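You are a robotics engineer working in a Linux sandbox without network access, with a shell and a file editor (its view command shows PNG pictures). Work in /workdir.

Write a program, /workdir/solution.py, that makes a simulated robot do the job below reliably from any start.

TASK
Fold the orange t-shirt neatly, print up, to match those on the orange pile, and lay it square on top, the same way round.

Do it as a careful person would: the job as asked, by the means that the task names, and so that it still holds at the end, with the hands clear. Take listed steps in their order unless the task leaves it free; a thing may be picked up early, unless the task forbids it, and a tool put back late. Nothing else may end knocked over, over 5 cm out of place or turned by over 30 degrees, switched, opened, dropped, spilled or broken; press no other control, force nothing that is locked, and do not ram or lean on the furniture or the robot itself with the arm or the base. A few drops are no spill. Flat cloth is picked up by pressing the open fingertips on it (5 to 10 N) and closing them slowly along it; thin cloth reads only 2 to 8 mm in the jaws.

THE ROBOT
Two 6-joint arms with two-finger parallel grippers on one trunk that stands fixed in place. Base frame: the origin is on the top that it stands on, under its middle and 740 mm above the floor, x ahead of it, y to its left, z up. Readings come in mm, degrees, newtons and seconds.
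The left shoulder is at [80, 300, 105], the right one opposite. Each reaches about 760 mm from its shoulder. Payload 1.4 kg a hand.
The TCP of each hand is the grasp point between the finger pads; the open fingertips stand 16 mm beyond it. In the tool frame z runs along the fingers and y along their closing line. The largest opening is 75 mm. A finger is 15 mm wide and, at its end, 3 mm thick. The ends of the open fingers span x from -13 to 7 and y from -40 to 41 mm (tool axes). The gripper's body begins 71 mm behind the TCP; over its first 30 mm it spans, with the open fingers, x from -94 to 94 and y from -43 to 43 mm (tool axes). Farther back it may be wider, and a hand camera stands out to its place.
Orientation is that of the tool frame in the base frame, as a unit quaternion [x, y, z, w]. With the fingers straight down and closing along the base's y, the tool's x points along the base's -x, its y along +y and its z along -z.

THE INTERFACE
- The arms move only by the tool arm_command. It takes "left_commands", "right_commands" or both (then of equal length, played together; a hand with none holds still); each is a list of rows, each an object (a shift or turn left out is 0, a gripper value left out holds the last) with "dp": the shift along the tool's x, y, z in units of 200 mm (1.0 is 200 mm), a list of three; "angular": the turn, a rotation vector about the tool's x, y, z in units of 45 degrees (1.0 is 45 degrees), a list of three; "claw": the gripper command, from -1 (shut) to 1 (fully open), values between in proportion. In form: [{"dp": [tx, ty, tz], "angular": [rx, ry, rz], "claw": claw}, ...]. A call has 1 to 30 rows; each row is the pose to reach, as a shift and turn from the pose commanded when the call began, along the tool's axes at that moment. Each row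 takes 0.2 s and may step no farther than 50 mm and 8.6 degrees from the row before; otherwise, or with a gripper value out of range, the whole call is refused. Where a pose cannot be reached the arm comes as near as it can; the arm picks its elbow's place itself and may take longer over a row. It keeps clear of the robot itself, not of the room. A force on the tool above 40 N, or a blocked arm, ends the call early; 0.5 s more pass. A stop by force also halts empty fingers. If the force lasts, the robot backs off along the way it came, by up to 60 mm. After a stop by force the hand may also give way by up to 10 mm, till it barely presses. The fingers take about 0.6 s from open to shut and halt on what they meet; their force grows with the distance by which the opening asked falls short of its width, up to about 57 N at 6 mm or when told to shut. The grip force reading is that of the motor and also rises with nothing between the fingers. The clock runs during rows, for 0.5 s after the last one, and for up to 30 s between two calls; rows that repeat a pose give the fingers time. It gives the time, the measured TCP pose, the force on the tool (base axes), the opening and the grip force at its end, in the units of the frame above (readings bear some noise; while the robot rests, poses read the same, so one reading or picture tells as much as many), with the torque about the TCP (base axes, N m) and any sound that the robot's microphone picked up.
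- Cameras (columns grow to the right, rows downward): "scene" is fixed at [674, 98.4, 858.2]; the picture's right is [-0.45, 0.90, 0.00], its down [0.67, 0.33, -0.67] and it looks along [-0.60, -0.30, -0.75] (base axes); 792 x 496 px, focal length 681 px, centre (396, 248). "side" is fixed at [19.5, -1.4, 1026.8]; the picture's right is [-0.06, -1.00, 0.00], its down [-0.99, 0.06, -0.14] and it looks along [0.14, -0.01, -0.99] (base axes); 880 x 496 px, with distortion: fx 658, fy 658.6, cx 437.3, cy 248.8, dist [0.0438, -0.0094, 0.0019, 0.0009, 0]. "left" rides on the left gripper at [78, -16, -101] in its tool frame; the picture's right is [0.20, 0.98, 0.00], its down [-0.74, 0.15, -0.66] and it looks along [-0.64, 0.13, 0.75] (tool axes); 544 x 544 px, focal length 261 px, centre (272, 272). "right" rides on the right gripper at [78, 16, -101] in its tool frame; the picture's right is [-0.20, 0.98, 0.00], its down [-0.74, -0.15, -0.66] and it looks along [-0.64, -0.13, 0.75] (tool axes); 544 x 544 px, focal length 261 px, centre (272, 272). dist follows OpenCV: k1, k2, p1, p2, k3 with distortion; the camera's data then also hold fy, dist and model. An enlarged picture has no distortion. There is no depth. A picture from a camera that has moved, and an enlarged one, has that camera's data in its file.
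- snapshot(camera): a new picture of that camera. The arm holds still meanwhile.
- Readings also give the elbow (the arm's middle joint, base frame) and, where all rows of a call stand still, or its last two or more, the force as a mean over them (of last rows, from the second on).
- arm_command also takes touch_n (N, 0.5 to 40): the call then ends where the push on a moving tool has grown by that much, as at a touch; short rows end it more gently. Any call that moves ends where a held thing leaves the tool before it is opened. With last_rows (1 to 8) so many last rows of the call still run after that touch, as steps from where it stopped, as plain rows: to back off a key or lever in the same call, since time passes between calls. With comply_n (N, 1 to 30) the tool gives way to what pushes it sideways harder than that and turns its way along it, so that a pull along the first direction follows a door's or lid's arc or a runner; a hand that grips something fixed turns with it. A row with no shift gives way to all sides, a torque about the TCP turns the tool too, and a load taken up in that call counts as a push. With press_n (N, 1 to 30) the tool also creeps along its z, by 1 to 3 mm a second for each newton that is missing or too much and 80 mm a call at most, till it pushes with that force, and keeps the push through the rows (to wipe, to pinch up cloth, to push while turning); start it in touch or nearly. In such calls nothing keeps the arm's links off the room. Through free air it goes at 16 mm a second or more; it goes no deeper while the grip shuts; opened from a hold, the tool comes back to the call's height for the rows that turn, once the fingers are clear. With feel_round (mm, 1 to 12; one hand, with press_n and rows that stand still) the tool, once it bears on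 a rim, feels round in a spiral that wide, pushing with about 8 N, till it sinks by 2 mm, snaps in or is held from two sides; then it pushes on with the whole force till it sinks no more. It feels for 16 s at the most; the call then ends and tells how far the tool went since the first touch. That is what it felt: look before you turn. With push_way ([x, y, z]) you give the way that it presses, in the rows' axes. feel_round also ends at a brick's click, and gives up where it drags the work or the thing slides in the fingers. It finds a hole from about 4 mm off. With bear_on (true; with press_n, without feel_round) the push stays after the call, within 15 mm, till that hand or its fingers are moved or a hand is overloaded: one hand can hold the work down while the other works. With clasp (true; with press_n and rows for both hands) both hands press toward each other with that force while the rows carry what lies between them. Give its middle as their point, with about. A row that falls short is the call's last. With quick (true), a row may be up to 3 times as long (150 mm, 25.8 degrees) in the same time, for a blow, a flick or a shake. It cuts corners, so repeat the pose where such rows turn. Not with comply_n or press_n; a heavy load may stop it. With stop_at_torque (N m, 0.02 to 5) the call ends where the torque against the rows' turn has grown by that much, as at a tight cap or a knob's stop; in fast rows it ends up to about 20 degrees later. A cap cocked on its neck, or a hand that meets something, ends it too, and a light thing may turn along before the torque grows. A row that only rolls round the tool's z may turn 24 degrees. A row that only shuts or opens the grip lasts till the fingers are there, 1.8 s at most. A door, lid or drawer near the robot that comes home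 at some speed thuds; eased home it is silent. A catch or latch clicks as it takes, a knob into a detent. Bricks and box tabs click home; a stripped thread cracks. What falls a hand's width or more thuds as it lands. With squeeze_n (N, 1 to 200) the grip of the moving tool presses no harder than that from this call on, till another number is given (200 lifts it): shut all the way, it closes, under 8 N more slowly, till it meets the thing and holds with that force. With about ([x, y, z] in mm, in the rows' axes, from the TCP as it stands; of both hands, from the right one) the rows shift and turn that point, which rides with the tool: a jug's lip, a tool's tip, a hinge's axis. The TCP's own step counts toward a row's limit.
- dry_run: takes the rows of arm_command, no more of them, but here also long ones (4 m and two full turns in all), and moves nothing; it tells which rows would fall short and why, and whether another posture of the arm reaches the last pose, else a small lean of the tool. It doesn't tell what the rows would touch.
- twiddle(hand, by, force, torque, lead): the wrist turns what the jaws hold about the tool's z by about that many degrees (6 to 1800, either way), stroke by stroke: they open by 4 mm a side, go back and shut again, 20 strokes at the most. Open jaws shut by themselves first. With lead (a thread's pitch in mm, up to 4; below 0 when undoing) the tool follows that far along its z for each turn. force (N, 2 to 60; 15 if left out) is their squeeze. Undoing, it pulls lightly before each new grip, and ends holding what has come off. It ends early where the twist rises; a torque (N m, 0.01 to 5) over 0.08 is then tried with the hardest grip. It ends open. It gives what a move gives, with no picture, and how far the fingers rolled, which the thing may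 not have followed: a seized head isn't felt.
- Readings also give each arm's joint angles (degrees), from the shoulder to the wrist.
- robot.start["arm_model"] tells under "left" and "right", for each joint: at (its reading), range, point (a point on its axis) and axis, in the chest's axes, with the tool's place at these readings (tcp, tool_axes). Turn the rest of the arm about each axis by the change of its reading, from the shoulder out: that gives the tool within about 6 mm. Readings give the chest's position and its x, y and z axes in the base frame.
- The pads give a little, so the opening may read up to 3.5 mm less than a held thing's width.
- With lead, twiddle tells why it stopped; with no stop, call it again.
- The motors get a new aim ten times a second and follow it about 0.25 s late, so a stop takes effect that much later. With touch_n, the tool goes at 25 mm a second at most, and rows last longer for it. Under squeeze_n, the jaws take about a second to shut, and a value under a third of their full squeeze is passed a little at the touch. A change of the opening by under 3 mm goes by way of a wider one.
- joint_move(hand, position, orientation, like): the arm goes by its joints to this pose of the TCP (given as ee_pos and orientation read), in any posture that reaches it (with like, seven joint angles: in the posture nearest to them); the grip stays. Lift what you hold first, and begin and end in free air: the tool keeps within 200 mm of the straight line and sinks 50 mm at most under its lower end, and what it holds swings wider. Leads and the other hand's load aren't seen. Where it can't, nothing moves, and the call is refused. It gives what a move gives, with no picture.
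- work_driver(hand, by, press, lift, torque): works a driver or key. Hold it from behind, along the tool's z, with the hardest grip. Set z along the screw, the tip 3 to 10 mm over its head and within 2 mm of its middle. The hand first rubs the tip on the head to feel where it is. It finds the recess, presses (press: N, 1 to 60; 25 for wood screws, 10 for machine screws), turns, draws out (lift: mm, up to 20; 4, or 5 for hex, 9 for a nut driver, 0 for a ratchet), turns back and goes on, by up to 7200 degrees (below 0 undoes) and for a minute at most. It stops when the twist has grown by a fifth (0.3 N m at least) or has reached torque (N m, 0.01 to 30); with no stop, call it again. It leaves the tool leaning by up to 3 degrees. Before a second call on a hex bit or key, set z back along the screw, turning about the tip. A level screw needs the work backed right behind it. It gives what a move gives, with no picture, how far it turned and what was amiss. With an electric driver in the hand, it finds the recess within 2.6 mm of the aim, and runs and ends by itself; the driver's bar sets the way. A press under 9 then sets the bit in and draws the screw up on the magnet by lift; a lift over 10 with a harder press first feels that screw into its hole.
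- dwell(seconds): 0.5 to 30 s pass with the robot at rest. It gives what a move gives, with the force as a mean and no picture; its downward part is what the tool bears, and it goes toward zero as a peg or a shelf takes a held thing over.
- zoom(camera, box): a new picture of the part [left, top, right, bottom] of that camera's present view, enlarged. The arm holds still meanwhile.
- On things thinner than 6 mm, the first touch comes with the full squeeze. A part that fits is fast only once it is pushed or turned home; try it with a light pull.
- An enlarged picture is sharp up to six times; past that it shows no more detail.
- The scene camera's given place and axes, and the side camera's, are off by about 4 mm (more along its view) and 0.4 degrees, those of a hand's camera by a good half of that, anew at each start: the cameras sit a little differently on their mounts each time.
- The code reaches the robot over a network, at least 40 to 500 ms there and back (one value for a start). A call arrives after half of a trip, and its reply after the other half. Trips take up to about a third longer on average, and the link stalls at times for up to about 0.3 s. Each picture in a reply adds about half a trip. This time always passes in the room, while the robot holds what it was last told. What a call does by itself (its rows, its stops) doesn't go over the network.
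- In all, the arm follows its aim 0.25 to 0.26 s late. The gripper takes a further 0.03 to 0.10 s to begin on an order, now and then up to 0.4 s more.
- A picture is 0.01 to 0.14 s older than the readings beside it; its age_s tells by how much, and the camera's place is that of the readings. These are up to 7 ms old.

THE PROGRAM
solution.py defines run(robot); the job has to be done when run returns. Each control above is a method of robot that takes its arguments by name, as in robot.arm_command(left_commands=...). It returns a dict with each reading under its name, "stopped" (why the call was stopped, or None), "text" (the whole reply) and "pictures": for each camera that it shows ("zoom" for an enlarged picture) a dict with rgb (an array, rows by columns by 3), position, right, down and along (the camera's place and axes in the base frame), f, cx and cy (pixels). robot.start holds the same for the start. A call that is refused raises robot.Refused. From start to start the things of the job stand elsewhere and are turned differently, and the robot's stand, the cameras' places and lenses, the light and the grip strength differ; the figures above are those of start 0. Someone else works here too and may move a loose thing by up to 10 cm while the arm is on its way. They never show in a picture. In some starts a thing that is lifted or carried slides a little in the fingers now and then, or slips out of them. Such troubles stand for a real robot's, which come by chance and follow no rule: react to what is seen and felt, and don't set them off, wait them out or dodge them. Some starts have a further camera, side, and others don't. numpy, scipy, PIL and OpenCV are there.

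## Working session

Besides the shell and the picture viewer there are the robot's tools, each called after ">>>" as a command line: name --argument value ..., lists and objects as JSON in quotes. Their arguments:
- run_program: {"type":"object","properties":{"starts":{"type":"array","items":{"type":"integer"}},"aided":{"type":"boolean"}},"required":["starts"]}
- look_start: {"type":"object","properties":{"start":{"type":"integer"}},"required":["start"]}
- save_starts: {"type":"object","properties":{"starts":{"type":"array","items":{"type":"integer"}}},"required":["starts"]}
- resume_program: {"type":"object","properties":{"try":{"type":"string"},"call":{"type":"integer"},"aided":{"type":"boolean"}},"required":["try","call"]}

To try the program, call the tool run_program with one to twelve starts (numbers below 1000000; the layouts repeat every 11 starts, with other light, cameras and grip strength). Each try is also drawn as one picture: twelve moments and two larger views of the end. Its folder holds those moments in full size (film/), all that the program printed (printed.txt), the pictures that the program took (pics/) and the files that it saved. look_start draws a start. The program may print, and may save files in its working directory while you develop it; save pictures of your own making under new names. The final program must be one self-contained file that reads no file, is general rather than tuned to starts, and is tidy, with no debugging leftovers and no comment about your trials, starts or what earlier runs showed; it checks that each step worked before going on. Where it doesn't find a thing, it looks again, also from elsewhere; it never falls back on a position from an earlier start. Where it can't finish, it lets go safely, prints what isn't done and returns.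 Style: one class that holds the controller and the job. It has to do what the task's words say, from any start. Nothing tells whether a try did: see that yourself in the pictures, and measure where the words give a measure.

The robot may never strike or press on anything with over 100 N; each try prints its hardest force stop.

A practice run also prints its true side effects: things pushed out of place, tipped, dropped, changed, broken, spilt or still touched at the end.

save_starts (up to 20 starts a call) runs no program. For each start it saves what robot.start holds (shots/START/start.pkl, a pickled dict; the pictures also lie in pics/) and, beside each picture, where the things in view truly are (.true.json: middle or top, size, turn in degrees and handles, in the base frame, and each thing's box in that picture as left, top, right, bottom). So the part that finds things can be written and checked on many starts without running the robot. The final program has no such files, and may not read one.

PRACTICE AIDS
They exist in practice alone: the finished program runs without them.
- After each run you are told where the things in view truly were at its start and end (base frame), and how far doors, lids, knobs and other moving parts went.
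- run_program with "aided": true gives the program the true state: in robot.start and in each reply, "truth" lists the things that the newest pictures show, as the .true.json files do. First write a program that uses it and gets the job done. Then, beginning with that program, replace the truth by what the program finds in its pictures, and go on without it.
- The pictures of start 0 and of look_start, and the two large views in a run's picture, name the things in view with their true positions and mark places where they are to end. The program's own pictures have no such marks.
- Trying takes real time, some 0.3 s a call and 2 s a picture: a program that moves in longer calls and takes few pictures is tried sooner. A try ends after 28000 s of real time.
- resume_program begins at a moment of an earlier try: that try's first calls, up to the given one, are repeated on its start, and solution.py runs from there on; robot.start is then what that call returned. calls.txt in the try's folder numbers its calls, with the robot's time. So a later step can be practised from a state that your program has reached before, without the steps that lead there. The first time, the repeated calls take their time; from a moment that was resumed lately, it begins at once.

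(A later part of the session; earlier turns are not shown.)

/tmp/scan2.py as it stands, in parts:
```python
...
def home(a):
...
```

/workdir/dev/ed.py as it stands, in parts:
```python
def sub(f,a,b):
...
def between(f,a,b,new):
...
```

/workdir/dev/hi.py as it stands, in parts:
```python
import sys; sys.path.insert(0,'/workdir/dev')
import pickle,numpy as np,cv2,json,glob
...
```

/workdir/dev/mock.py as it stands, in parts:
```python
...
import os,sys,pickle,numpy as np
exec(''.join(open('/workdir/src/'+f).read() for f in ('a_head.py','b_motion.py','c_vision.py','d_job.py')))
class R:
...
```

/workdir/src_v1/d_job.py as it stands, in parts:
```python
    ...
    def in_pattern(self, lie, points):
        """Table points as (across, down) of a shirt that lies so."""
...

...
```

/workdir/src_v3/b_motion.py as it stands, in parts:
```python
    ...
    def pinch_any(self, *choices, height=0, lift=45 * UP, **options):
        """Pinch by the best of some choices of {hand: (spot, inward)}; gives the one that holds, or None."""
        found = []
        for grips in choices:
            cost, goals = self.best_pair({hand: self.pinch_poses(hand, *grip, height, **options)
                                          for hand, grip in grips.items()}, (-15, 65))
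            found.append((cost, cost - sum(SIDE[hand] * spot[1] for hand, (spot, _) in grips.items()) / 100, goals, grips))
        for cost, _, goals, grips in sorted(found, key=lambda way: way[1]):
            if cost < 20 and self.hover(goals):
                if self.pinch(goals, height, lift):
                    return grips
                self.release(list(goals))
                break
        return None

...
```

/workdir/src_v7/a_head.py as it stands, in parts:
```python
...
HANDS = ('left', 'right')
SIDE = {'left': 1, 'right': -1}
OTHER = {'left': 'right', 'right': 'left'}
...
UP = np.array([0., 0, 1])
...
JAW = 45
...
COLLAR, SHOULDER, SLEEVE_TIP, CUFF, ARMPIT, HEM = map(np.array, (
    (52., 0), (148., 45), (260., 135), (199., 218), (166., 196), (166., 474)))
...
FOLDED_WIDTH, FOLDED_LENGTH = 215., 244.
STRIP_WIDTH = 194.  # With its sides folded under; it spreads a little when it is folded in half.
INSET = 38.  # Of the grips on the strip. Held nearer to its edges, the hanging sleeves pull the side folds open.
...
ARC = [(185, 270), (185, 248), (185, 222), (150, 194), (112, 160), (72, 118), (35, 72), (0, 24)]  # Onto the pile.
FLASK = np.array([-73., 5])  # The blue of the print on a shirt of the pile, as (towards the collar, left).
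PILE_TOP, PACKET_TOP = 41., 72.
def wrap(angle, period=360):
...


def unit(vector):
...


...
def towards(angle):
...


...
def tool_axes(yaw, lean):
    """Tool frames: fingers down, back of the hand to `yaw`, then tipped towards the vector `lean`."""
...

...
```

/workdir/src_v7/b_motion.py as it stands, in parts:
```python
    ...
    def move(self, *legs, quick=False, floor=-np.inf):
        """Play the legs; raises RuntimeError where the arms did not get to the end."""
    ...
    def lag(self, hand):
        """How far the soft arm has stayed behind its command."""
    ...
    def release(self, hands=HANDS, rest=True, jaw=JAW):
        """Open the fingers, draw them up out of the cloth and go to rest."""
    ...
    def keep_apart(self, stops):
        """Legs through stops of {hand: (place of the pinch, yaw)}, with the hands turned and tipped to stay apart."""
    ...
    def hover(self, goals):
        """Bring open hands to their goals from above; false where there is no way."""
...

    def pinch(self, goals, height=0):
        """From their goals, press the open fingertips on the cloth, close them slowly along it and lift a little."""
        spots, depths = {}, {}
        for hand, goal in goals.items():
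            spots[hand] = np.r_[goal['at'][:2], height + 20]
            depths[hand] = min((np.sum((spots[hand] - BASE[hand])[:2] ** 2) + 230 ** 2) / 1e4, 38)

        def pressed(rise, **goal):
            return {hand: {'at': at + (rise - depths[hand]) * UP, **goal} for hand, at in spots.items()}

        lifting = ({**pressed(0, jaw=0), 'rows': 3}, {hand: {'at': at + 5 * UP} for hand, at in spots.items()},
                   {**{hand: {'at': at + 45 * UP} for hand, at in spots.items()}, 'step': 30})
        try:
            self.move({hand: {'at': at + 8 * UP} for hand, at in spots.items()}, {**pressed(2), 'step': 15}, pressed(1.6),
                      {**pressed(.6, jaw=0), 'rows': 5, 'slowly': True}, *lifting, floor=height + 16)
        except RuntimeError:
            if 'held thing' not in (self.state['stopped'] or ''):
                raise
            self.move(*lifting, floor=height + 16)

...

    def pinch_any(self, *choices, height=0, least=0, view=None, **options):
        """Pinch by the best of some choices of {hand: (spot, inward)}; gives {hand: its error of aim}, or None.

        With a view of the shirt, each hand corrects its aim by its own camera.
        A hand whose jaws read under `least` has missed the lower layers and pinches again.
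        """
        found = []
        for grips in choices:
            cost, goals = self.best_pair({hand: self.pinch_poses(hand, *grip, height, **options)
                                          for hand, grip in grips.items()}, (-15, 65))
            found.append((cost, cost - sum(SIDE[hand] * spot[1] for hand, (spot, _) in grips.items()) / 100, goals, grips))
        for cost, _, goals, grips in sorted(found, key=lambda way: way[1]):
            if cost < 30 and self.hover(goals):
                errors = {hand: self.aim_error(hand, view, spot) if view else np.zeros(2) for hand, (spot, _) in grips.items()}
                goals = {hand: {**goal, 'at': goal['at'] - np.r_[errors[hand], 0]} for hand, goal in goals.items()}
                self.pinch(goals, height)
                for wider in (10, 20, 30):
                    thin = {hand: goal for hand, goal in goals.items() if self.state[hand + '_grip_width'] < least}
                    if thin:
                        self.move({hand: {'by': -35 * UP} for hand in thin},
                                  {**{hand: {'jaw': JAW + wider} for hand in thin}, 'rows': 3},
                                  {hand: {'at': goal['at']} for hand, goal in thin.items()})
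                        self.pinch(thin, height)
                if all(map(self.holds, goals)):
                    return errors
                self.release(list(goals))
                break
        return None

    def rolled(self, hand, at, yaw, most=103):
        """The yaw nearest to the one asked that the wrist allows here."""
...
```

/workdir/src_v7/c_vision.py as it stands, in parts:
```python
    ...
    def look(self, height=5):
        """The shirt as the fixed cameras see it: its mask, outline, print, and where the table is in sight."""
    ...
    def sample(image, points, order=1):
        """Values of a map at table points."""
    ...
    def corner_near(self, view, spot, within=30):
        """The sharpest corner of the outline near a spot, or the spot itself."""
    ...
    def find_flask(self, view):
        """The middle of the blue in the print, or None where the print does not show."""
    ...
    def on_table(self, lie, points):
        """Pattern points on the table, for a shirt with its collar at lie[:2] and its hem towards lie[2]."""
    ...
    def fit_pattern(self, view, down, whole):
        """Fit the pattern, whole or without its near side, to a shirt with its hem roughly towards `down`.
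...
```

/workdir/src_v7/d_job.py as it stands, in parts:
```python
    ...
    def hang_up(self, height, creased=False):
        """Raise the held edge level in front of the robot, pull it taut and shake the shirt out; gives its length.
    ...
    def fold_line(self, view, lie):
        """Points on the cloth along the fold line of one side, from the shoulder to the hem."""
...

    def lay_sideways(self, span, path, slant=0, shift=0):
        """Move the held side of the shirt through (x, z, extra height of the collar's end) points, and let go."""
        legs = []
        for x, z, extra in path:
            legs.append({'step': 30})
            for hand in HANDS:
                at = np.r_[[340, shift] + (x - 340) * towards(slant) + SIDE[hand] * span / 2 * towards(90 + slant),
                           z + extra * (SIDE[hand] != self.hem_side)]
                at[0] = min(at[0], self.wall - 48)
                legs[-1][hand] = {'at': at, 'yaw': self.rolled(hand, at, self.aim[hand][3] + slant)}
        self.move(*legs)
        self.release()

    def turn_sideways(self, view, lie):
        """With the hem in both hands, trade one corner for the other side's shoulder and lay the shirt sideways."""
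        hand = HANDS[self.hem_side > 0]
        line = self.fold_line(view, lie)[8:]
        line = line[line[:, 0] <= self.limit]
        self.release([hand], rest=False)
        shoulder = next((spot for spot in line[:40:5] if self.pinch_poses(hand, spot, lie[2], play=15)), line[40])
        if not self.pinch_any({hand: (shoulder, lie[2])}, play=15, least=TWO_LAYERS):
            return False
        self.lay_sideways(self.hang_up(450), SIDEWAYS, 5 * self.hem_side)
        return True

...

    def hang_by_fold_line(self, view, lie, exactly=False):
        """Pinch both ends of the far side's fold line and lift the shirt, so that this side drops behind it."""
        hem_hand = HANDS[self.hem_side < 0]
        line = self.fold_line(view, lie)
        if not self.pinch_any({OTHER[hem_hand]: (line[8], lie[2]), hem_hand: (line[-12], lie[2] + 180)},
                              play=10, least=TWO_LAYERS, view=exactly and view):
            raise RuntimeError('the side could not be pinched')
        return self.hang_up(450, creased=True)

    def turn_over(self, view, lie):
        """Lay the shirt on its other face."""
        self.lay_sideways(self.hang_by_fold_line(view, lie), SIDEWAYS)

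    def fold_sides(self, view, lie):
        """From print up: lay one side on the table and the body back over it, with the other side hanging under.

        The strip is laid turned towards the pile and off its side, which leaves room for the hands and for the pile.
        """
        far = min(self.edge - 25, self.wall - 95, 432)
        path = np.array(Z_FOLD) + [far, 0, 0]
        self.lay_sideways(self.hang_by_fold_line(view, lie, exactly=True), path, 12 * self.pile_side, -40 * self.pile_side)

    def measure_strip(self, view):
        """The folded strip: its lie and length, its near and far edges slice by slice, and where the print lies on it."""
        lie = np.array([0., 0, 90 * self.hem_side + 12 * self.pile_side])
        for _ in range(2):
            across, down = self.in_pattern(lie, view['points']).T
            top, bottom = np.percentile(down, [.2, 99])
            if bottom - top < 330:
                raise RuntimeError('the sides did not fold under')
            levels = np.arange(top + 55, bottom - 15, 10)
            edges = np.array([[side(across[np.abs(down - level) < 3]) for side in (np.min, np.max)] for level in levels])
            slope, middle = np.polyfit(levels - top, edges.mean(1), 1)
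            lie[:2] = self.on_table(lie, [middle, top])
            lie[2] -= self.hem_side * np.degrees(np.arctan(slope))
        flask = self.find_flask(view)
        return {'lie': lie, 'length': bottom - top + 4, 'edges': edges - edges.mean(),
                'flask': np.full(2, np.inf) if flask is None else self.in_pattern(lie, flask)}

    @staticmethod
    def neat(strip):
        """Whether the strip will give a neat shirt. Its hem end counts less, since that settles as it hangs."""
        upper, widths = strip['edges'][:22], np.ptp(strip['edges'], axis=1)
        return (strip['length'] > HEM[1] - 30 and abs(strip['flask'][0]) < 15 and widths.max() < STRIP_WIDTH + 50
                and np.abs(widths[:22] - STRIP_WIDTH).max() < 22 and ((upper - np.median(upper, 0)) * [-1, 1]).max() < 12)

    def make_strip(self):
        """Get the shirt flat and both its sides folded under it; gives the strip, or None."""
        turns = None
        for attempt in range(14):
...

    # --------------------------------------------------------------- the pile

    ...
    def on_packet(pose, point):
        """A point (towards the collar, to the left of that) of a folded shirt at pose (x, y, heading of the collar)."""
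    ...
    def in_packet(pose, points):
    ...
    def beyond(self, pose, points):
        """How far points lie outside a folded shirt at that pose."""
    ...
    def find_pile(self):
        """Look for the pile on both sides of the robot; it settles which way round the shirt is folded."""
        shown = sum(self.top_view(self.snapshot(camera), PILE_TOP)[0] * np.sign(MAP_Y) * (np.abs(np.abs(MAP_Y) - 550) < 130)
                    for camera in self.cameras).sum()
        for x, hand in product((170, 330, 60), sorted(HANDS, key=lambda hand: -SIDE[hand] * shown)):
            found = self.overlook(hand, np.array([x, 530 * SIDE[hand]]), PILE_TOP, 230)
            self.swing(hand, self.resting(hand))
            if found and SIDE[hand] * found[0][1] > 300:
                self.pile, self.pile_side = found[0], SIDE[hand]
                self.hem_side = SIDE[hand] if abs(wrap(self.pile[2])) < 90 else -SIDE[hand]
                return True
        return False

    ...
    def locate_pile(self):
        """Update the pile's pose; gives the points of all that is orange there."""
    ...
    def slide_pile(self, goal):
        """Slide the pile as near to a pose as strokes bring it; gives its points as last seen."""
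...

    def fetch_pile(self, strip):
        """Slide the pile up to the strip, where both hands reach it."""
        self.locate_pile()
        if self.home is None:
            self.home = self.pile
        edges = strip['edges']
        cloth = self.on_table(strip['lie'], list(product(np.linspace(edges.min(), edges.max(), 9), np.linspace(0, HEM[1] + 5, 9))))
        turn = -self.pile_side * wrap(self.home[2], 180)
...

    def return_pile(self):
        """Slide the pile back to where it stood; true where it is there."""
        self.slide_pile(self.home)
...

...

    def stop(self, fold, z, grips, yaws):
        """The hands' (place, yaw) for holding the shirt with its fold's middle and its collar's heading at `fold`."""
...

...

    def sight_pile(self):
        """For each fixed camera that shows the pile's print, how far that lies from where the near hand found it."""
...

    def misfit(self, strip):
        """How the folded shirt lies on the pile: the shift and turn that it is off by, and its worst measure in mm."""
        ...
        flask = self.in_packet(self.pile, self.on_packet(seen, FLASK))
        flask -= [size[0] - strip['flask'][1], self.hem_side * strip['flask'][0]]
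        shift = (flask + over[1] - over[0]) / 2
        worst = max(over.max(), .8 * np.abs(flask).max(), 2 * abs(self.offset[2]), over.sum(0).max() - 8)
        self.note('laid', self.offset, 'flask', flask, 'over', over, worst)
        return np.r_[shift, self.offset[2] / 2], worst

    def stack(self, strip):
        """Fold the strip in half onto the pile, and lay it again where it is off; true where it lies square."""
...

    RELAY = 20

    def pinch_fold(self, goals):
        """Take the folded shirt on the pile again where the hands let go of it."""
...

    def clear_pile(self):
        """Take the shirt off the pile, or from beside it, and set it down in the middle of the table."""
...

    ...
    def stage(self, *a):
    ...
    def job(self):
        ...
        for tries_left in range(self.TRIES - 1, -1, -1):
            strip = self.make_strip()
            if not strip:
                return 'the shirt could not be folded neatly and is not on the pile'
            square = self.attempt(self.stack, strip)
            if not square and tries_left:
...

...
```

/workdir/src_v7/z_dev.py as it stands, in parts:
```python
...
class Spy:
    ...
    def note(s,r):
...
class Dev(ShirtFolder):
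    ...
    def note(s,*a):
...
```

View /workdir/start0/pics/000_side.png

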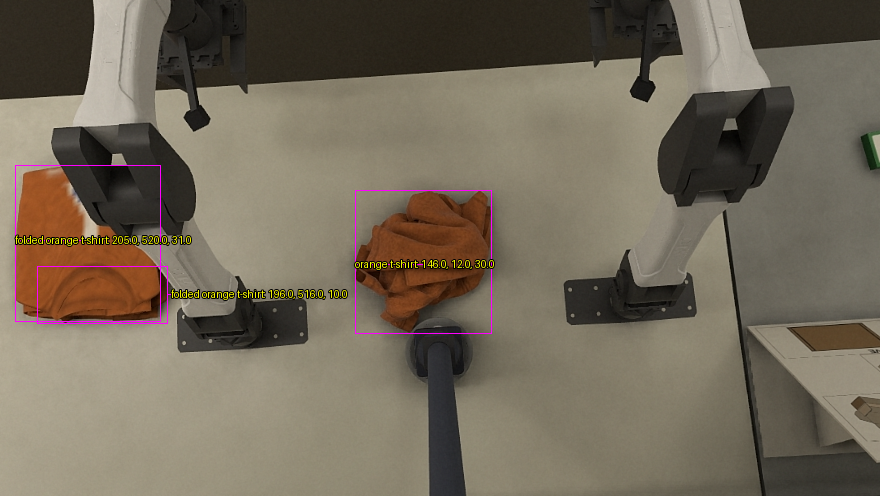

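```bash
cd /workdir; grep -h -E "aim |strip \[|PINCH" runs/02[0-2]_start18/log.txt | cut -c1-230; for d in runs/017_*; do echo $d; grep -h -E "aim " $d/log.txt | tr '\n' ' '; echo; done; grep -h "strip \[" runs/01[67]*/log.txt | cut -c1-75 | head -30
```

```text
   aim left [-1.7, 2.2]
   aim right [-5.4, -2.9]
   PINCH None ('left', [403, 194], -95, [0, 0]) ('right', [369, -205], 84, [0, 0])
   PINCH None ('right', [369, -205], 84, [0, 0])
   strip [415.3, 271.3, -103.1] 476.3 flask [0.7, 163.5] w 225.9 [[-103, -106, -107, -108, -109, -106, -112, -119, -123, -125, -95], [106, 107, 110, 110, 108, 109, 111, 113, 117, 122, 129]]
   strip [415.4, 271.1, -103.1] 476.2 flask [0.6, 163.1] w 226.1 [[-104, -106, -107, -108, -109, -106, -113, -120, -123, -125, -95], [105, 107, 109, 110, 110, 109, 111, 113, 117, 122, 129]]
   aim left [-6.1, 2.4]
   aim right [-16.5, 4.9]
   PINCH None ('left', [274, 58], -7, [34, -4]) ('right', [456, 16], -7, [24, -3])
   PINCH None ('right', [456, 16], -7, [24, -3])
   aim left [-1.0, 3.0]
   aim right [-6.9, -4.4]
   PINCH None ('left', [405, 192], -95, [0, 0]) ('right', [374, -206], 84, [0, 0])
   strip [407.3, 270.6, -101.2] 477.5 flask [-8.8, 164.4] w 209.7 [[-102, -106, -107, -110, -113, -110, -106, -103, -98, -95, -90], [107, 109, 109, 108, 106, 105, 104, 103, 101, 97, 94]]
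   strip [407.4, 270.6, -101.2] 477.9 flask [-8.9, 164.3] w 209.7 [[-102, -106, -107, -110, -113, -109, -106, -103, -98, -95, -90], [107, 109, 109, 108, 106, 105, 104, 103, 101, 97, 94]]
   aim left [0.0, 0.0]
   aim right [-5.0, 1.2]
   PINCH None ('left', [263, 47], -6, [34, -3]) ('right', [441, 12], -6, [19, -2])
   aim left [0.3, 2.6]
   aim right [-7.2, -4.6]
   PINCH None ('left', [396, 197], -95, [0, 0]) ('right', [366, -203], 84, [0, 0])
   PINCH None ('right', [366, -203], 84, [0, 0])
   strip [404.6, 273.4, -102.6] 477.1 flask [0.6, 163.6] w 199.6 [[-98, -99, -97, -100, -98, -91, -98, -102, -102, -107, -94], [96, 98, 99, 100, 100, 98, 98, 96, 101, 104, 102]]
   strip [404.7, 273.3, -102.6] 477.5 flask [0.6, 163.5] w 199.6 [[-98, -100, -97, -100, -98, -91, -98, -102, -102, -107, -94], [95, 98, 99, 100, 99, 98, 98, 98, 101, 104, 103]]
   aim left [0.0, 0.0]
   aim right [-1.8, 1.4]
   PINCH None ('left', [289, 50], -32, [29, -19]) ('right', [406, 15], 28, [22, 11])
   PINCH None ('left', [188, -269], 0, 0) ('right', [195, -420], 0, 0)
   PINCH None ('left', [187, -269], 0, 0) ('right', [201, -417], 0, 0)
runs/017_start11

runs/017_start12

runs/017_start13

runs/017_start14

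runs/017_start15

runs/017_start16

runs/017_start17

runs/017_start18

runs/017_start19

runs/017_start20

runs/017_start21
```

```bash
cd /workdir; head -60 runs/022_start18/log.txt | cut -c1-220; cat dev/top.py
```

```text
#5 job/job 2 t=178/6 l[320, 345, 360] F[-2, -1, -6] w45.1 r[320, -346, 360] F[-2, 2, -6] w45.4 
#10 overlook/swing 19 t=184/15 r[149, -496, 222] F[0, 0, 2] w75.0 
   read [143.7, -545.4] -1.7 42496
#12 find_pile/swing 19 t=189/21 r[320, -341, 359] F[-2, 0, -7] w45.1 
edge 602.0 602.0 [216.5, -552.5, -1.7] -1 -1
   T [[211, -193, 6], [415, -240, 16], [547, 106, 1], [318, 154, 8]] [293, 232, 2] 0.7 28.0
   look make_strip area 131884 print 643
   fit -90 [304.0, 248.9, -95.3] -1.9 7.6 8.6
   FOLD
#16 hover/travel 15 t=194/27 l[392, 200, 81] F[0, 0, 1] w45.1 r[351, -209, 79] F[0, 0, 0] w45.1 
   aim left [0.3, 2.6]
   aim right [-7.2, -4.6]
#19 pinch/pinch 15 t=200/58 l[398, 194, 56] F[0, 0, -3] w3.4 r[366, -200, 56] F[-1, 0, -2] w2.0 
   PINCH None ('left', [396, 197], -95, [0, 0]) ('right', [366, -203], 84, [0, 0])
#20 pinch_any/pinch_any 5 t=202/72 r[368, -199, 59] F[0, 0, -3] w54.9 
#21 pinch/pinch 15 t=212/135 r[367, -199, 57] F[0, -1, -2] w3.9 
   PINCH None ('right', [366, -203], 84, [0, 0])
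#22 hang_up/hang_up 12 t=215/163 l[389, 200, 438] F[1, 0, -2] w3.4 r[384, -200, 446] F[2, 0, 6] w3.9 
#23 hang_up/hang_up 1 t=216/170 l[386, 215, 443] F[1, -2, 6] w3.4 r[386, -213, 450] F[-2, -1, -7] w3.9 
#24 hang_up/hang_up 1 t=217/176 l[391, 228, 446] F[-1, -2, -6] w3.4 r[386, -228, 450] F[-3, 2, -8] w3.9 
#25 hang_up/hang_up 4 t=219/186 l[389, 220, 447] F[-1, -2, -5] w3.4 r[386, -228, 442] F[0, 2, -6] w3.9 
   span 464.9
#27 fold_sides/lay_sideways 27 t=226/228 l[478, 232, 37] F[-1, -2, 1] w3.4 r[377, -197, 29] F[-5, 0, -1] w3.9 
#28 lay_sideways/release 5 t=228/241 l[483, 237, 76] F[-1, 0, -1] w45.4 r[385, -197, 70] F[0, 0, -2] w44.8 
#30 release/travel 20 t=233/245 l[323, 346, 362] F[1, -1, 6] w45.4 r[321, -345, 352] F[0, 0, -3] w44.8 
   T [[242, -151, 2], [388, -213, 2], [347, 171, 7], [362, 168, 1]] [396, 261, 2] 0.5 30.0
   look fold_strip area 94160 print 1223
   strip [404.6, 273.4, -102.6] 477.1 flask [0.6, 163.6] w 199.6 [[-98, -99, -97, -100, -98, -91, -98, -102, -102, -107, -94], [96, 98, 99, 100, 100, 98, 98, 96, 101, 104, 102]]
   neat True
#35 overlook/swing 20 t=239/256 r[117, -507, 296] F[0, -2, 3] w75.0 
   read [138.7, -546.6] -2.4 44012
#37 locate_top/swing 15 t=243/259 r[144, -564, 107] F[0, -1, 2] w75.0 
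   read [154.3, -536.6] -1.5 30812
   located [227.0, -544.6, -2.4] slabs [[248, -518, -3], [240, -520, -1]]
   route [314.4, -355.0, -2.4]
   push 66 208 skew -21 lean 5 from [227.0, -544.6, -2.4]
#39 feel_table/swing 4 t=245/262 r[158, -686, 99] F[-1, 8, -2] w75.0 
#40 feel_table/feel_table 5 t=247/263 r[157, -683, 45] F[0, 0, 1] w75.0 
#41 feel_table/feel_table 2 t=248/264 r[157, -684, 23] F[0, 0, 2] w75.0 
#42 feel_table/feel_table 1 t=249/265 r[157, -685, 17] F[2, -5, 8] w74.8 
   floor 1.1
#43 push/push 1 t=250/266 r[158, -686, 26] F[-1, 7, 0] w75.0 
#44 push/push 3 t=251/267 r[168, -644, 22] F[1, -7, 0] w75.0 
#45 push/push 3 t=253/269 r[186, -611, 25] F[0, -7, 2] w74.8 
#46 push/push 3 t=254/271 r[203, -576, 29] F[0, -7, 4] w74.8 
#47 push/push 3 t=255/273 r[223, -542, 30] F[0, -7, 8] w74.8 
#48 push/push 3 t=257/276 r[240, -507, 31] F[0, -7, 7] w75.0 
#49 push/push 3 t=258/279 r[259, -469, 31] F[1, -7, 10] w75.0 
#50 push/push 3 t=259/281 r[250, -493, 94] F[0, 0, -1] w75.0 
#51 overlook/swing 8 t=262/283 r[252, -399, 259] F[0, 0, 3] w75.0 
   read [223.9, -370.6] 4.0 47528
#53 locate_top/swing 14 t=266/286 r[246, -371, 107] F[0, 0, 0] w75.0 
   read [226.4, -354.1] 3.7 39500
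   located [299.6, -354.0, 4.0] slabs [[306, -347, 2], [297, -341, 6]]
   route [314.4, -355.0, -2.4]
#55 slide_pile/swing 8 t=269/289 r[320, -344, 360] F[-1, 0, -5] w44.8 
   T [[242, -151, 2], [388, -213, 2], [347, 171, 7], [362, 168, 1]] [396, 261, 2] 0.5 30.0
   look stack area 94296 print 1233
   read [222.6, -341.0] 6.6 43460
   read None None False
"""top.py files.pkl... : rectified picture around the pile with the true slabs drawn; -> v/m.jpg"""
import sys,pickle,numpy as np,cv2,os
exec(open('/workdir/src/a_head.py').read()+open('/workdir/src/b_motion.py').read()+open('/workdir/src/c_vision.py').read())
def tile(f,z=55,S=1.0):
    d=pickle.load(open(f,'rb')); im=cv2.imread(f[:-3]+'jpg'); p=d['p']; piles=d['piles']
    top=piles[True]; pose=np.r_[top['centre'][:2],top['yaw']+90]
    a,b=np.meshgrid(np.arange(180,-180,-1/S),np.arange(180,-180,-1/S),indexing='ij')
    P=pose[:2]+a[...,None]*towards(pose[2])+b[...,None]*towards(pose[2]+90)
    u,v,_=ShirtFolder.project(p,np.dstack([P,np.full_like(a,z)]))
    o=cv2.remap(im,u.astype('f4')-.5,v.astype('f4')-.5,cv2.INTER_LINEAR)
    def px(q): r=(np.array(q[:2])-pose[:2])@towards(pose[2]+np.array([0,90])).T; return (int((180-r[1])*S),int((180-r[0])*S))
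    for k,t in piles.items():
        h=t['yaw']+90; c=[np.array(t['centre'][:2])+i*122*towards(h)+j*107.5*towards(h+90) for i,j in((1,1),(1,-1),(-1,-1),(-1,1))]
        cv2.polylines(o,[np.array([px(q) for q in c])],True,(0,255,0) if k else (255,200,0),1)
    T=d['truth']
    if T:
        cv2.polylines(o,[np.array([px(q) for q in T['corners']])],True,(255,255,255),1)
        for q,t in zip(T['own_corners']+[T['neck']],'HHSSN'): cv2.putText(o,t,(px(q)[0]-4,px(q)[1]+4),0,.4,(0,255,255),1)
    cv2.putText(o,'/'.join(f.split('/')[-2:])[4:-4],(3,12),0,.4,(255,255,255),1)
    return o
if __name__=='__main__':
    C=int(os.environ.get('C',4)); S=float(os.environ.get('S',1.2)); T=[tile(f,S=S) for f in sys.argv[1:]]
    C=min(C,len(T)); T+=[T[0]*0]*(-len(T)%C); cv2.imwrite('/workdir/v/m.jpg',np.vstack([np.hstack(T[i:i+C]) for i in range(0,len(T),C)]))
```

```bash
cd /workdir; cp -r src src_v7b; cat > /tmp/e1.py <<'EOF'
import sys; sys.path.insert(0,'/workdir/dev')
from ed import *
between('a_head.py','STRIP_WIDTH = 194.','FLASK = np.array','''STRIP_WIDTH = 204.  # With its sides folded in; it spreads a little when it is folded in half.
TWO_LAYERS, FOUR_LAYERS, EIGHT_LAYERS = 2.65, 3.4, 5.  # The least that the jaws read on them.

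# The fingertips' ways, as (distance from where they end, height).
SIDEWAYS = [(360, 430), (360, 365), (185, 190), (0, 32)]
HALVING = [(375, 85), (320, 140), (265, 190), (210, 205), (155, 165), (100, 115), (50, 68), (0, 24)]
STACKING = [(212, 255), (212, 230), (212, 205), (172, 178), (130, 143), (88, 105), (45, 62), (0, 22)]
SHOULDER_GRIP = np.array([78., 34])  # On the folded shirt.

FLASK_DOWN = 163.  # The blue of the print, on the pattern.
''')
# pinch with a chosen lift
sub('b_motion.py','def pinch(self, goals, height=0):','def pinch(self, goals, height=0, lift=45):')
sub('b_motion.py',"{**{hand: {'at': at + 45 * UP} for hand, at in spots.items()}, 'step': 30})","{**{hand: {'at': at + lift * UP} for hand, at in spots.items()}, 'step': 30})")
sub('b_motion.py','def pinch_any(self, *choices, height=0, least=0, view=None, **options):','def pinch_any(self, *choices, height=0, lift=45, least=0, view=None, **options):')
sub('b_motion.py','''                self.pinch(goals, height)
                for wider''','''                self.pinch(goals, height, lift)
                for wider in''')
sub('b_motion.py','for wider in in (10','for wider in (10')
sub('b_motion.py',"""self.move({hand: {'by': -35 * UP} for hand in thin},
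                                  {**{hand: {'jaw': JAW + wider} for hand in thin}, 'rows': 3},""","""self.move({hand: {'by': (10 - lift) * UP} for hand in thin},
                                  {**{hand: {'jaw': min(goal['jaw'] + wider, 75)} for hand, goal in thin.items()}, 'rows': 3},""")
sub('b_motion.py','self.pinch(thin, height)','self.pinch(thin, height, lift)')

between('d_job.py','    def lay_sideways(','    def turn_sideways','''    def lay_sideways(self, span, slant=0):
        """Lay the shirt that hangs by one side down towards the robot, and let go."""
        near, legs = np.clip(self.limit - 330, 155, 200), []
        for out, z in SIDEWAYS:
            legs.append({'step': 30})
            for hand in HANDS:
                at = np.r_[[near + 140, 0] + (out - 140) * towards(slant) + SIDE[hand] * span / 2 * towards(90 + slant), z]
                at[0] = min(at[0], self.wall - 48)
                legs[-1][hand] = {'at': at, 'yaw': self.rolled(hand, at, self.aim[hand][3] + slant)}
        self.move(*legs)
        self.release()

''')
sub('d_job.py','self.lay_sideways(self.hang_up(450), SIDEWAYS, 5 * self.hem_side)','self.lay_sideways(self.hang_up(450), 5 * self.hem_side)')
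between('d_job.py','    def hang_by_fold_line(','    # --------------------------------------------------------------- the pile','''    def turn_over(self, view, lie):
        """Hang the shirt up by the far side's fold line, and lay it on its other face with that side folded over it."""
        hem_hand = HANDS[self.hem_side < 0]
        line = self.fold_line(view, lie)
        if not self.pinch_any({OTHER[hem_hand]: (line[8], lie[2]), hem_hand: (line[-12], lie[2] + 180)},
                              play=10, least=TWO_LAYERS, view=view):
            raise RuntimeError('the side could not be pinched')
        self.lay_sideways(self.hang_up(450, creased=True))

    def edges(self, view, lie):
        """The cloth's two ends, and its near and far edges slice by slice from the shoulders down."""
        across, down = self.in_pattern(lie, view['points']).T
        top, bottom = np.percentile(down, [.2, 99])
        levels = np.arange(top + 50, bottom - 15, 10)
        if len(levels) < 10:
            raise RuntimeError('the shirt is bunched up')
        return top, bottom + 4, np.array([np.percentile(across[np.abs(down - level) < 3], [0, 100]) for level in levels])

    def measure(self, view, lie):
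        """The folded cloth that lies about so: its own lie, its length, and its edges."""
        lie = lie.copy()
        for _ in range(2):
            top, bottom, edges = self.edges(view, lie)
            slope, middle = np.polyfit(50 + 10 * np.arange(len(edges)), edges.mean(1), 1)
            lie[:2] = self.on_table(lie, [middle, top])
            lie[2] -= self.hem_side * np.degrees(np.arctan(slope))
        return {'lie': lie, 'length': bottom - top, 'edges': edges - edges.mean()}

    @staticmethod
    def neat(cloth, length):
        """Whether folded cloth has the size and the straight sides that a neat shirt needs."""
        middling = np.median(cloth['edges'], 0)
        return (abs(cloth['length'] - length) < 20 and abs(np.ptp(middling) - STRIP_WIDTH - 6) < 20
                and ((cloth['edges'] - middling) * [-1, 1]).max() < 13)

    def fold_far_side(self, view, lie, creases):
        """Carry the far sleeve and hem corner over onto the back; `creases` are their folds' distances from the middle."""
        sleeve = self.on_table(lie, np.linspace((228, 138), (150, 75), 14))
        sleeve = sleeve[np.argmax((self.sample(view['outside'], sleeve) < -16) & (sleeve[:, 0] <= self.limit))]
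        corner = self.on_table(lie, self.in_pattern(lie, self.corner_near(view, self.on_table(lie, HEM))) - [11, 18])
        spots = dict(zip(HANDS[::-self.hem_side], (sleeve, np.minimum(corner, [self.limit, np.inf]))))
        inward = lie[2] + 90 * self.hem_side
        errors = self.pinch_any({hand: (spot, inward) for hand, spot in spots.items()},
                                lift=12, least=TWO_LAYERS, view=view)
        if not errors:
            raise RuntimeError('the side could not be pinched')
        legs = [{'step': 20} for _ in range(6)]
        for (hand, spot), crease in zip(spots.items(), creases):
            radius, lean = self.in_pattern(lie, spot)[0] - crease - 12, self.aim[hand][4:6]
            for leg, share in zip(legs, np.linspace(0, 1, 7)[1:]):
                tip = np.r_[spot - errors[hand] + radius * (1 - np.cos(np.pi * share)) * towards(inward),
                            18 + .7 * radius * np.sin(np.pi * share)]
                leaning = lean + share * (-30 * towards(inward) - lean)
                leg[hand] = {'at': tip - 12 * tool_axes(self.aim[hand][3:4], leaning[None])[0, :, 2], 'lean': leaning}
        self.move(*legs)
        self.stage('flap', (330, 0), 260)
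        self.release(jaw=28)

    def follow(self, stops):
        """Carry the cloth in both hands through stops, as keep_apart takes them, making up for the arms' sag."""
        for leg in self.keep_apart(stops):
            lags = {hand: self.lag(hand) for hand in HANDS}
            self.move({**{hand: {**leg[hand], 'at': leg[hand]['at'] + .7 * lags[hand]} for hand in HANDS}, 'step': 25})
            if not all(map(self.holds, HANDS)):
                raise RuntimeError('the shirt slipped from a hand')
        return leg

    def fold_in_half(self, view, strip):
        """Take the strip by its hem, draw it clear of the pile's side, and lay the hem on the shoulders."""
        lie, (across, down) = strip['lie'], self.in_pattern(strip['lie'], view['points']).T
        grips = [(side, down[np.abs(across - side) < 8].max() - 15) for side in strip['edges'][-3:].mean(0) + [20, -20]]
        choices = [dict(zip(hands, grips)) for hands in (HANDS, HANDS[::-1])]
        errors = self.pinch_any(*({hand: (self.on_table(lie, grip), lie[2] + 90) for hand, grip in choice.items()}
                                  for choice in choices), lift=15, play=20, least=FOUR_LAYERS, view=view)
        if not errors:
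            raise RuntimeError('the hem could not be pinched')
        grips = choices[int(self.aim['left'][0] > self.aim['right'][0])]
        yaws = {hand: self.aim[hand][3] for hand in HANDS}

        def stop(downs, z):
            tips = {hand: np.r_[self.on_table(lie, (grips[hand][0], downs[hand])) - errors[hand], z] for hand in HANDS}
            return {hand: (tip, self.rolled(hand, tip, yaws[hand])) for hand, tip in tips.items()}

        draw = self.pile_side * lie[1] - 135
        if draw > 0:
            self.follow([stop({hand: grips[hand][1] + k * draw for hand in HANDS}, 25) for k in (.5, 1)])
            lie = lie.copy()
            lie[:2] = self.on_table(lie, (0, self.edges(self.look(10), lie)[0]))
        self.follow([stop(dict.fromkeys(HANDS, 42 + back), z) for back, z in HALVING + HALVING[-1:]])
        self.stage('half', self.on_table(lie, (0, 120)), 190)
        self.release(jaw=28)
        return lie

    def fold(self, view, lie, near):
        """From print down with the near side folded: fold the rest and give the packet, or None where it is not neat."""
        self.fold_far_side(view, lie, near + STRIP_WIDTH - np.array([0, 8]))
        view = self.look(10)
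        strip = self.measure(view, lie)
        self.stage('strip', (330, 0), 260)
        if not self.neat(strip, HEM[1]) or abs(self.in_pattern(strip['lie'], lie[:2])[0]) > 16:
            self.turn_over(view, np.r_[self.on_table(strip['lie'], [-15, 0]), lie[2]])
            return None
        lie = self.fold_in_half(view, strip)
        packet = self.measure(self.look(18), lie)
        self.stage('packet', self.on_table(lie, (0, 120)), 190)
        return packet if self.neat(packet, FOLDED_LENGTH) else None

    def make_packet(self):
        """Get the shirt flat and fold it, print down; gives the packet, or None."""
        turns = None
        for attempt in range(20):
            view = self.look()
            lie, slack, body, sleeves = self.fit_pattern(view, 90 * self.hem_side, False)
            flask = self.find_flask(view)
            off = self.in_pattern(lie, flask)[0] if flask is not None else 0
            flat = body < 20 and abs(slack) < 25 and sleeves < 45
            if turns is None and flat:
                turns = 0
            if turns is None or turns > 6 or body > 45 or slack > 130 or abs(off) > 50:
                turns = 0 if self.attempt(self.open_out, view, attempt) else None
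                continue
            lie[:2] = self.on_table(lie, [.8 * off, 0])
            turns += 1
            near = np.array([np.median(half) for half in np.array_split(self.edges(view, lie)[2][:, 0], 2)])
            self.note('near', near, self.edges(view, lie)[2][::4, 0])
            if not flat or view['print'].sum() > 120 or np.abs(near + STRIP_WIDTH / 2).max() > 16:
                self.attempt(self.turn_over, view, lie)
            elif packet := self.attempt(self.fold, view, lie, near):
                return packet
        return None

''')
sub('d_job.py','''self.hem_side = SIDE[hand] if abs(wrap(self.pile[2])) < 90 else -SIDE[hand]''','''self.hem_side = -SIDE[hand] if abs(wrap(self.pile[2])) < 90 else SIDE[hand]''')
between('d_job.py','    def fetch_pile(','    def return_pile','''    def fetch_pile(self, packet):
        """Slide the pile up to the folded shirt, where both hands reach it."""
        self.locate_pile()
        if self.home is None:
            self.home = self.pile
        cloth = self.on_table(packet['lie'], list(product(np.linspace(-.5, .5, 9) * FOLDED_WIDTH,
                                                          np.linspace(0, packet['length'], 9))))
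        x = 335 if abs(wrap(self.home[2])) < 90 else 310
        places = [np.array([x, self.pile_side * y, self.home[2]]) for y in range(275, 421, 5)]
        self.slide_pile(next((place for place in places if self.beyond(place, cloth).min() > 45), places[-1]))

''')
between('d_job.py','    def stop(self, fold','    def sight_pile','''    def stop(self, top, z, grips, yaws):
        """The hands' (place, yaw) for holding the shirt with its grips' middle and its collar's heading at `top`."""
        tips = {hand: np.r_[self.on_packet(top, grips[hand]), z] for hand in HANDS}
        return {hand: (tip, self.rolled(hand, tip, yaws[hand] + top[2])) for hand, tip in tips.items()}

    def lay_on_pile(self, begin, held, target, grips, again):
        """Lift the folded shirt by its shoulders and lay it on the pile, fold first; gives the hands' last goals.

        `begin` and `target` are the grips' middle and the collar's heading; `held` and `grips` the hands' places from there.
        """
        yaws = {hand: self.aim[hand][3] - begin[2] for hand in HANDS}
        target = np.r_[target[:2], begin[2] + wrap(target[2] - begin[2])]
        tops = [np.r_[self.on_packet(target, (-back, 0)), target[2]] for back, _ in STACKING]
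        laying = [self.stop(top, PILE_TOP + z, grips, yaws) for top, (_, z) in zip(tops, STACKING)]
        if again:
            lifting = laying[:0:-1]
        else:
            peeled = np.r_[self.on_packet(begin, (120, 0)), begin[2]]
            lifting = [self.stop(begin + k * (peeled - begin), z, held, yaws)
                       for k, z in ((.2, 70), (.45, 120), (.7, 170), (1, 220), (1, 270))]
            lifting += [self.stop(peeled + k * (tops[0] - peeled), PILE_TOP + STACKING[0][1] + 8,
                                  {hand: held[hand] + k * (grips[hand] - held[hand]) for hand in HANDS}, yaws)
                        for k in np.arange(0, 1, .1)]
        self.move(*({**leg, 'step': 25} for leg in self.keep_apart(lifting + laying[:1])))
        self.stage('hang', self.pile, 210)
        goals = self.follow(laying[1:] + laying[-1:])
        self.stage('lay1', self.pile, 210)
        self.release(jaw=28)
        return goals

''')
sub('d_job.py','def misfit(self, strip):','def misfit(self):')
sub('d_job.py',"flask -= [size[0] - strip['flask'][1], self.hem_side * strip['flask'][0]]","flask -= [size[0] - FLASK_DOWN, 0]")
sub('d_job.py',"self.note('laid', self.offset, 'flask', flask, 'over', over, worst)","self.stage('laid', self.pile, 190)\n        self.note('laid', self.offset, 'flask', flask, 'over', over, worst)")
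between('d_job.py','    def stack(self, strip)','    RELAY = 20','''    def stack(self, packet):
        """Turn the folded shirt over onto the pile, and lay it again where it is off; true where it lies square."""
        self.fetch_pile(packet)
        view, shifts = self.look(18), self.sight_pile()
        packet = self.measure(view, packet['lie'])
        if not self.neat(packet, FOLDED_LENGTH):
            raise RuntimeError('the folded shirt has come open')
        lie, far = packet['lie'], OTHER[self.near_hand]
        begin = np.r_[self.on_table(lie, (0, SHOULDER_GRIP[1])), lie[2]]
        grips = {hand: np.array([0, SIDE[hand] * np.sign(towards(self.pile[2])[0]) * SHOULDER_GRIP[0]]) for hand in HANDS}
        errors = self.pinch_any({hand: (self.on_packet(begin, grip), lie[2] + 90) for hand, grip in grips.items()},
                                lift=15, play=20, jaw=55, least=EIGHT_LAYERS, view=view)
        if not errors:
            raise RuntimeError('the shoulders could not be pinched')
        held = {hand: grip - self.in_packet(begin, begin[:2] + errors[hand]) for hand, grip in grips.items()}
        shift = (shifts or self.sight_pile() or [0])[0] - errors[far]
        grips[far] = grips[far] + 5 * unit(grips[far]) + self.in_packet(self.pile, self.pile[:2] + shift)
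        target = np.r_[self.on_packet(self.pile, (packet['length'] / 2 - SHOULDER_GRIP[1] - 4, 0)), self.pile[2]]
        for count in range(3):
            goals = self.lay_on_pile(begin, held, target, grips, count > 0)
            off, worst = self.misfit()
            if worst < self.RELAY or worst > 60 or count == 2:
                break
            if not self.attempt(self.pinch_again, goals):
                worst = self.misfit()[1]
                break
            begin = np.r_[target[:2], begin[2] + wrap(target[2] - begin[2])]
            target = np.r_[self.on_packet(target, -off), target[2] - off[2]]
        return worst < 24

''')
between('d_job.py','    def pinch_fold(','    def clear_pile','''    def pinch_again(self, goals):
        """Take the folded shirt on the pile again where the hands let go of it."""
        if not self.hover({hand: {**goal, 'at': goal['at'] + 55 * UP, 'jaw': 55} for hand, goal in goals.items()}):
            raise RuntimeError('the hands cannot get back to the shoulders')
        self.pinch(goals, PILE_TOP, 15)
        if not all(map(self.holds, HANDS)):
            raise RuntimeError('the shoulders could not be pinched')
        return True

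''')
sub('d_job.py','''            strip = self.make_strip()
            if not strip:''','''            packet = self.make_packet()
            if not packet:''')
sub('d_job.py','square = self.attempt(self.stack, strip)','square = self.attempt(self.stack, packet)')
EOF
python3 /tmp/e1.py; grep -n "wider" src/b_motion.py
```

```text
290:                for wider in (10, 20, 30):
294:                                  {**{hand: {'jaw': min(goal['jaw'] + wider, 75)} for hand, goal in thin.items()}, 'rows': 3},
```

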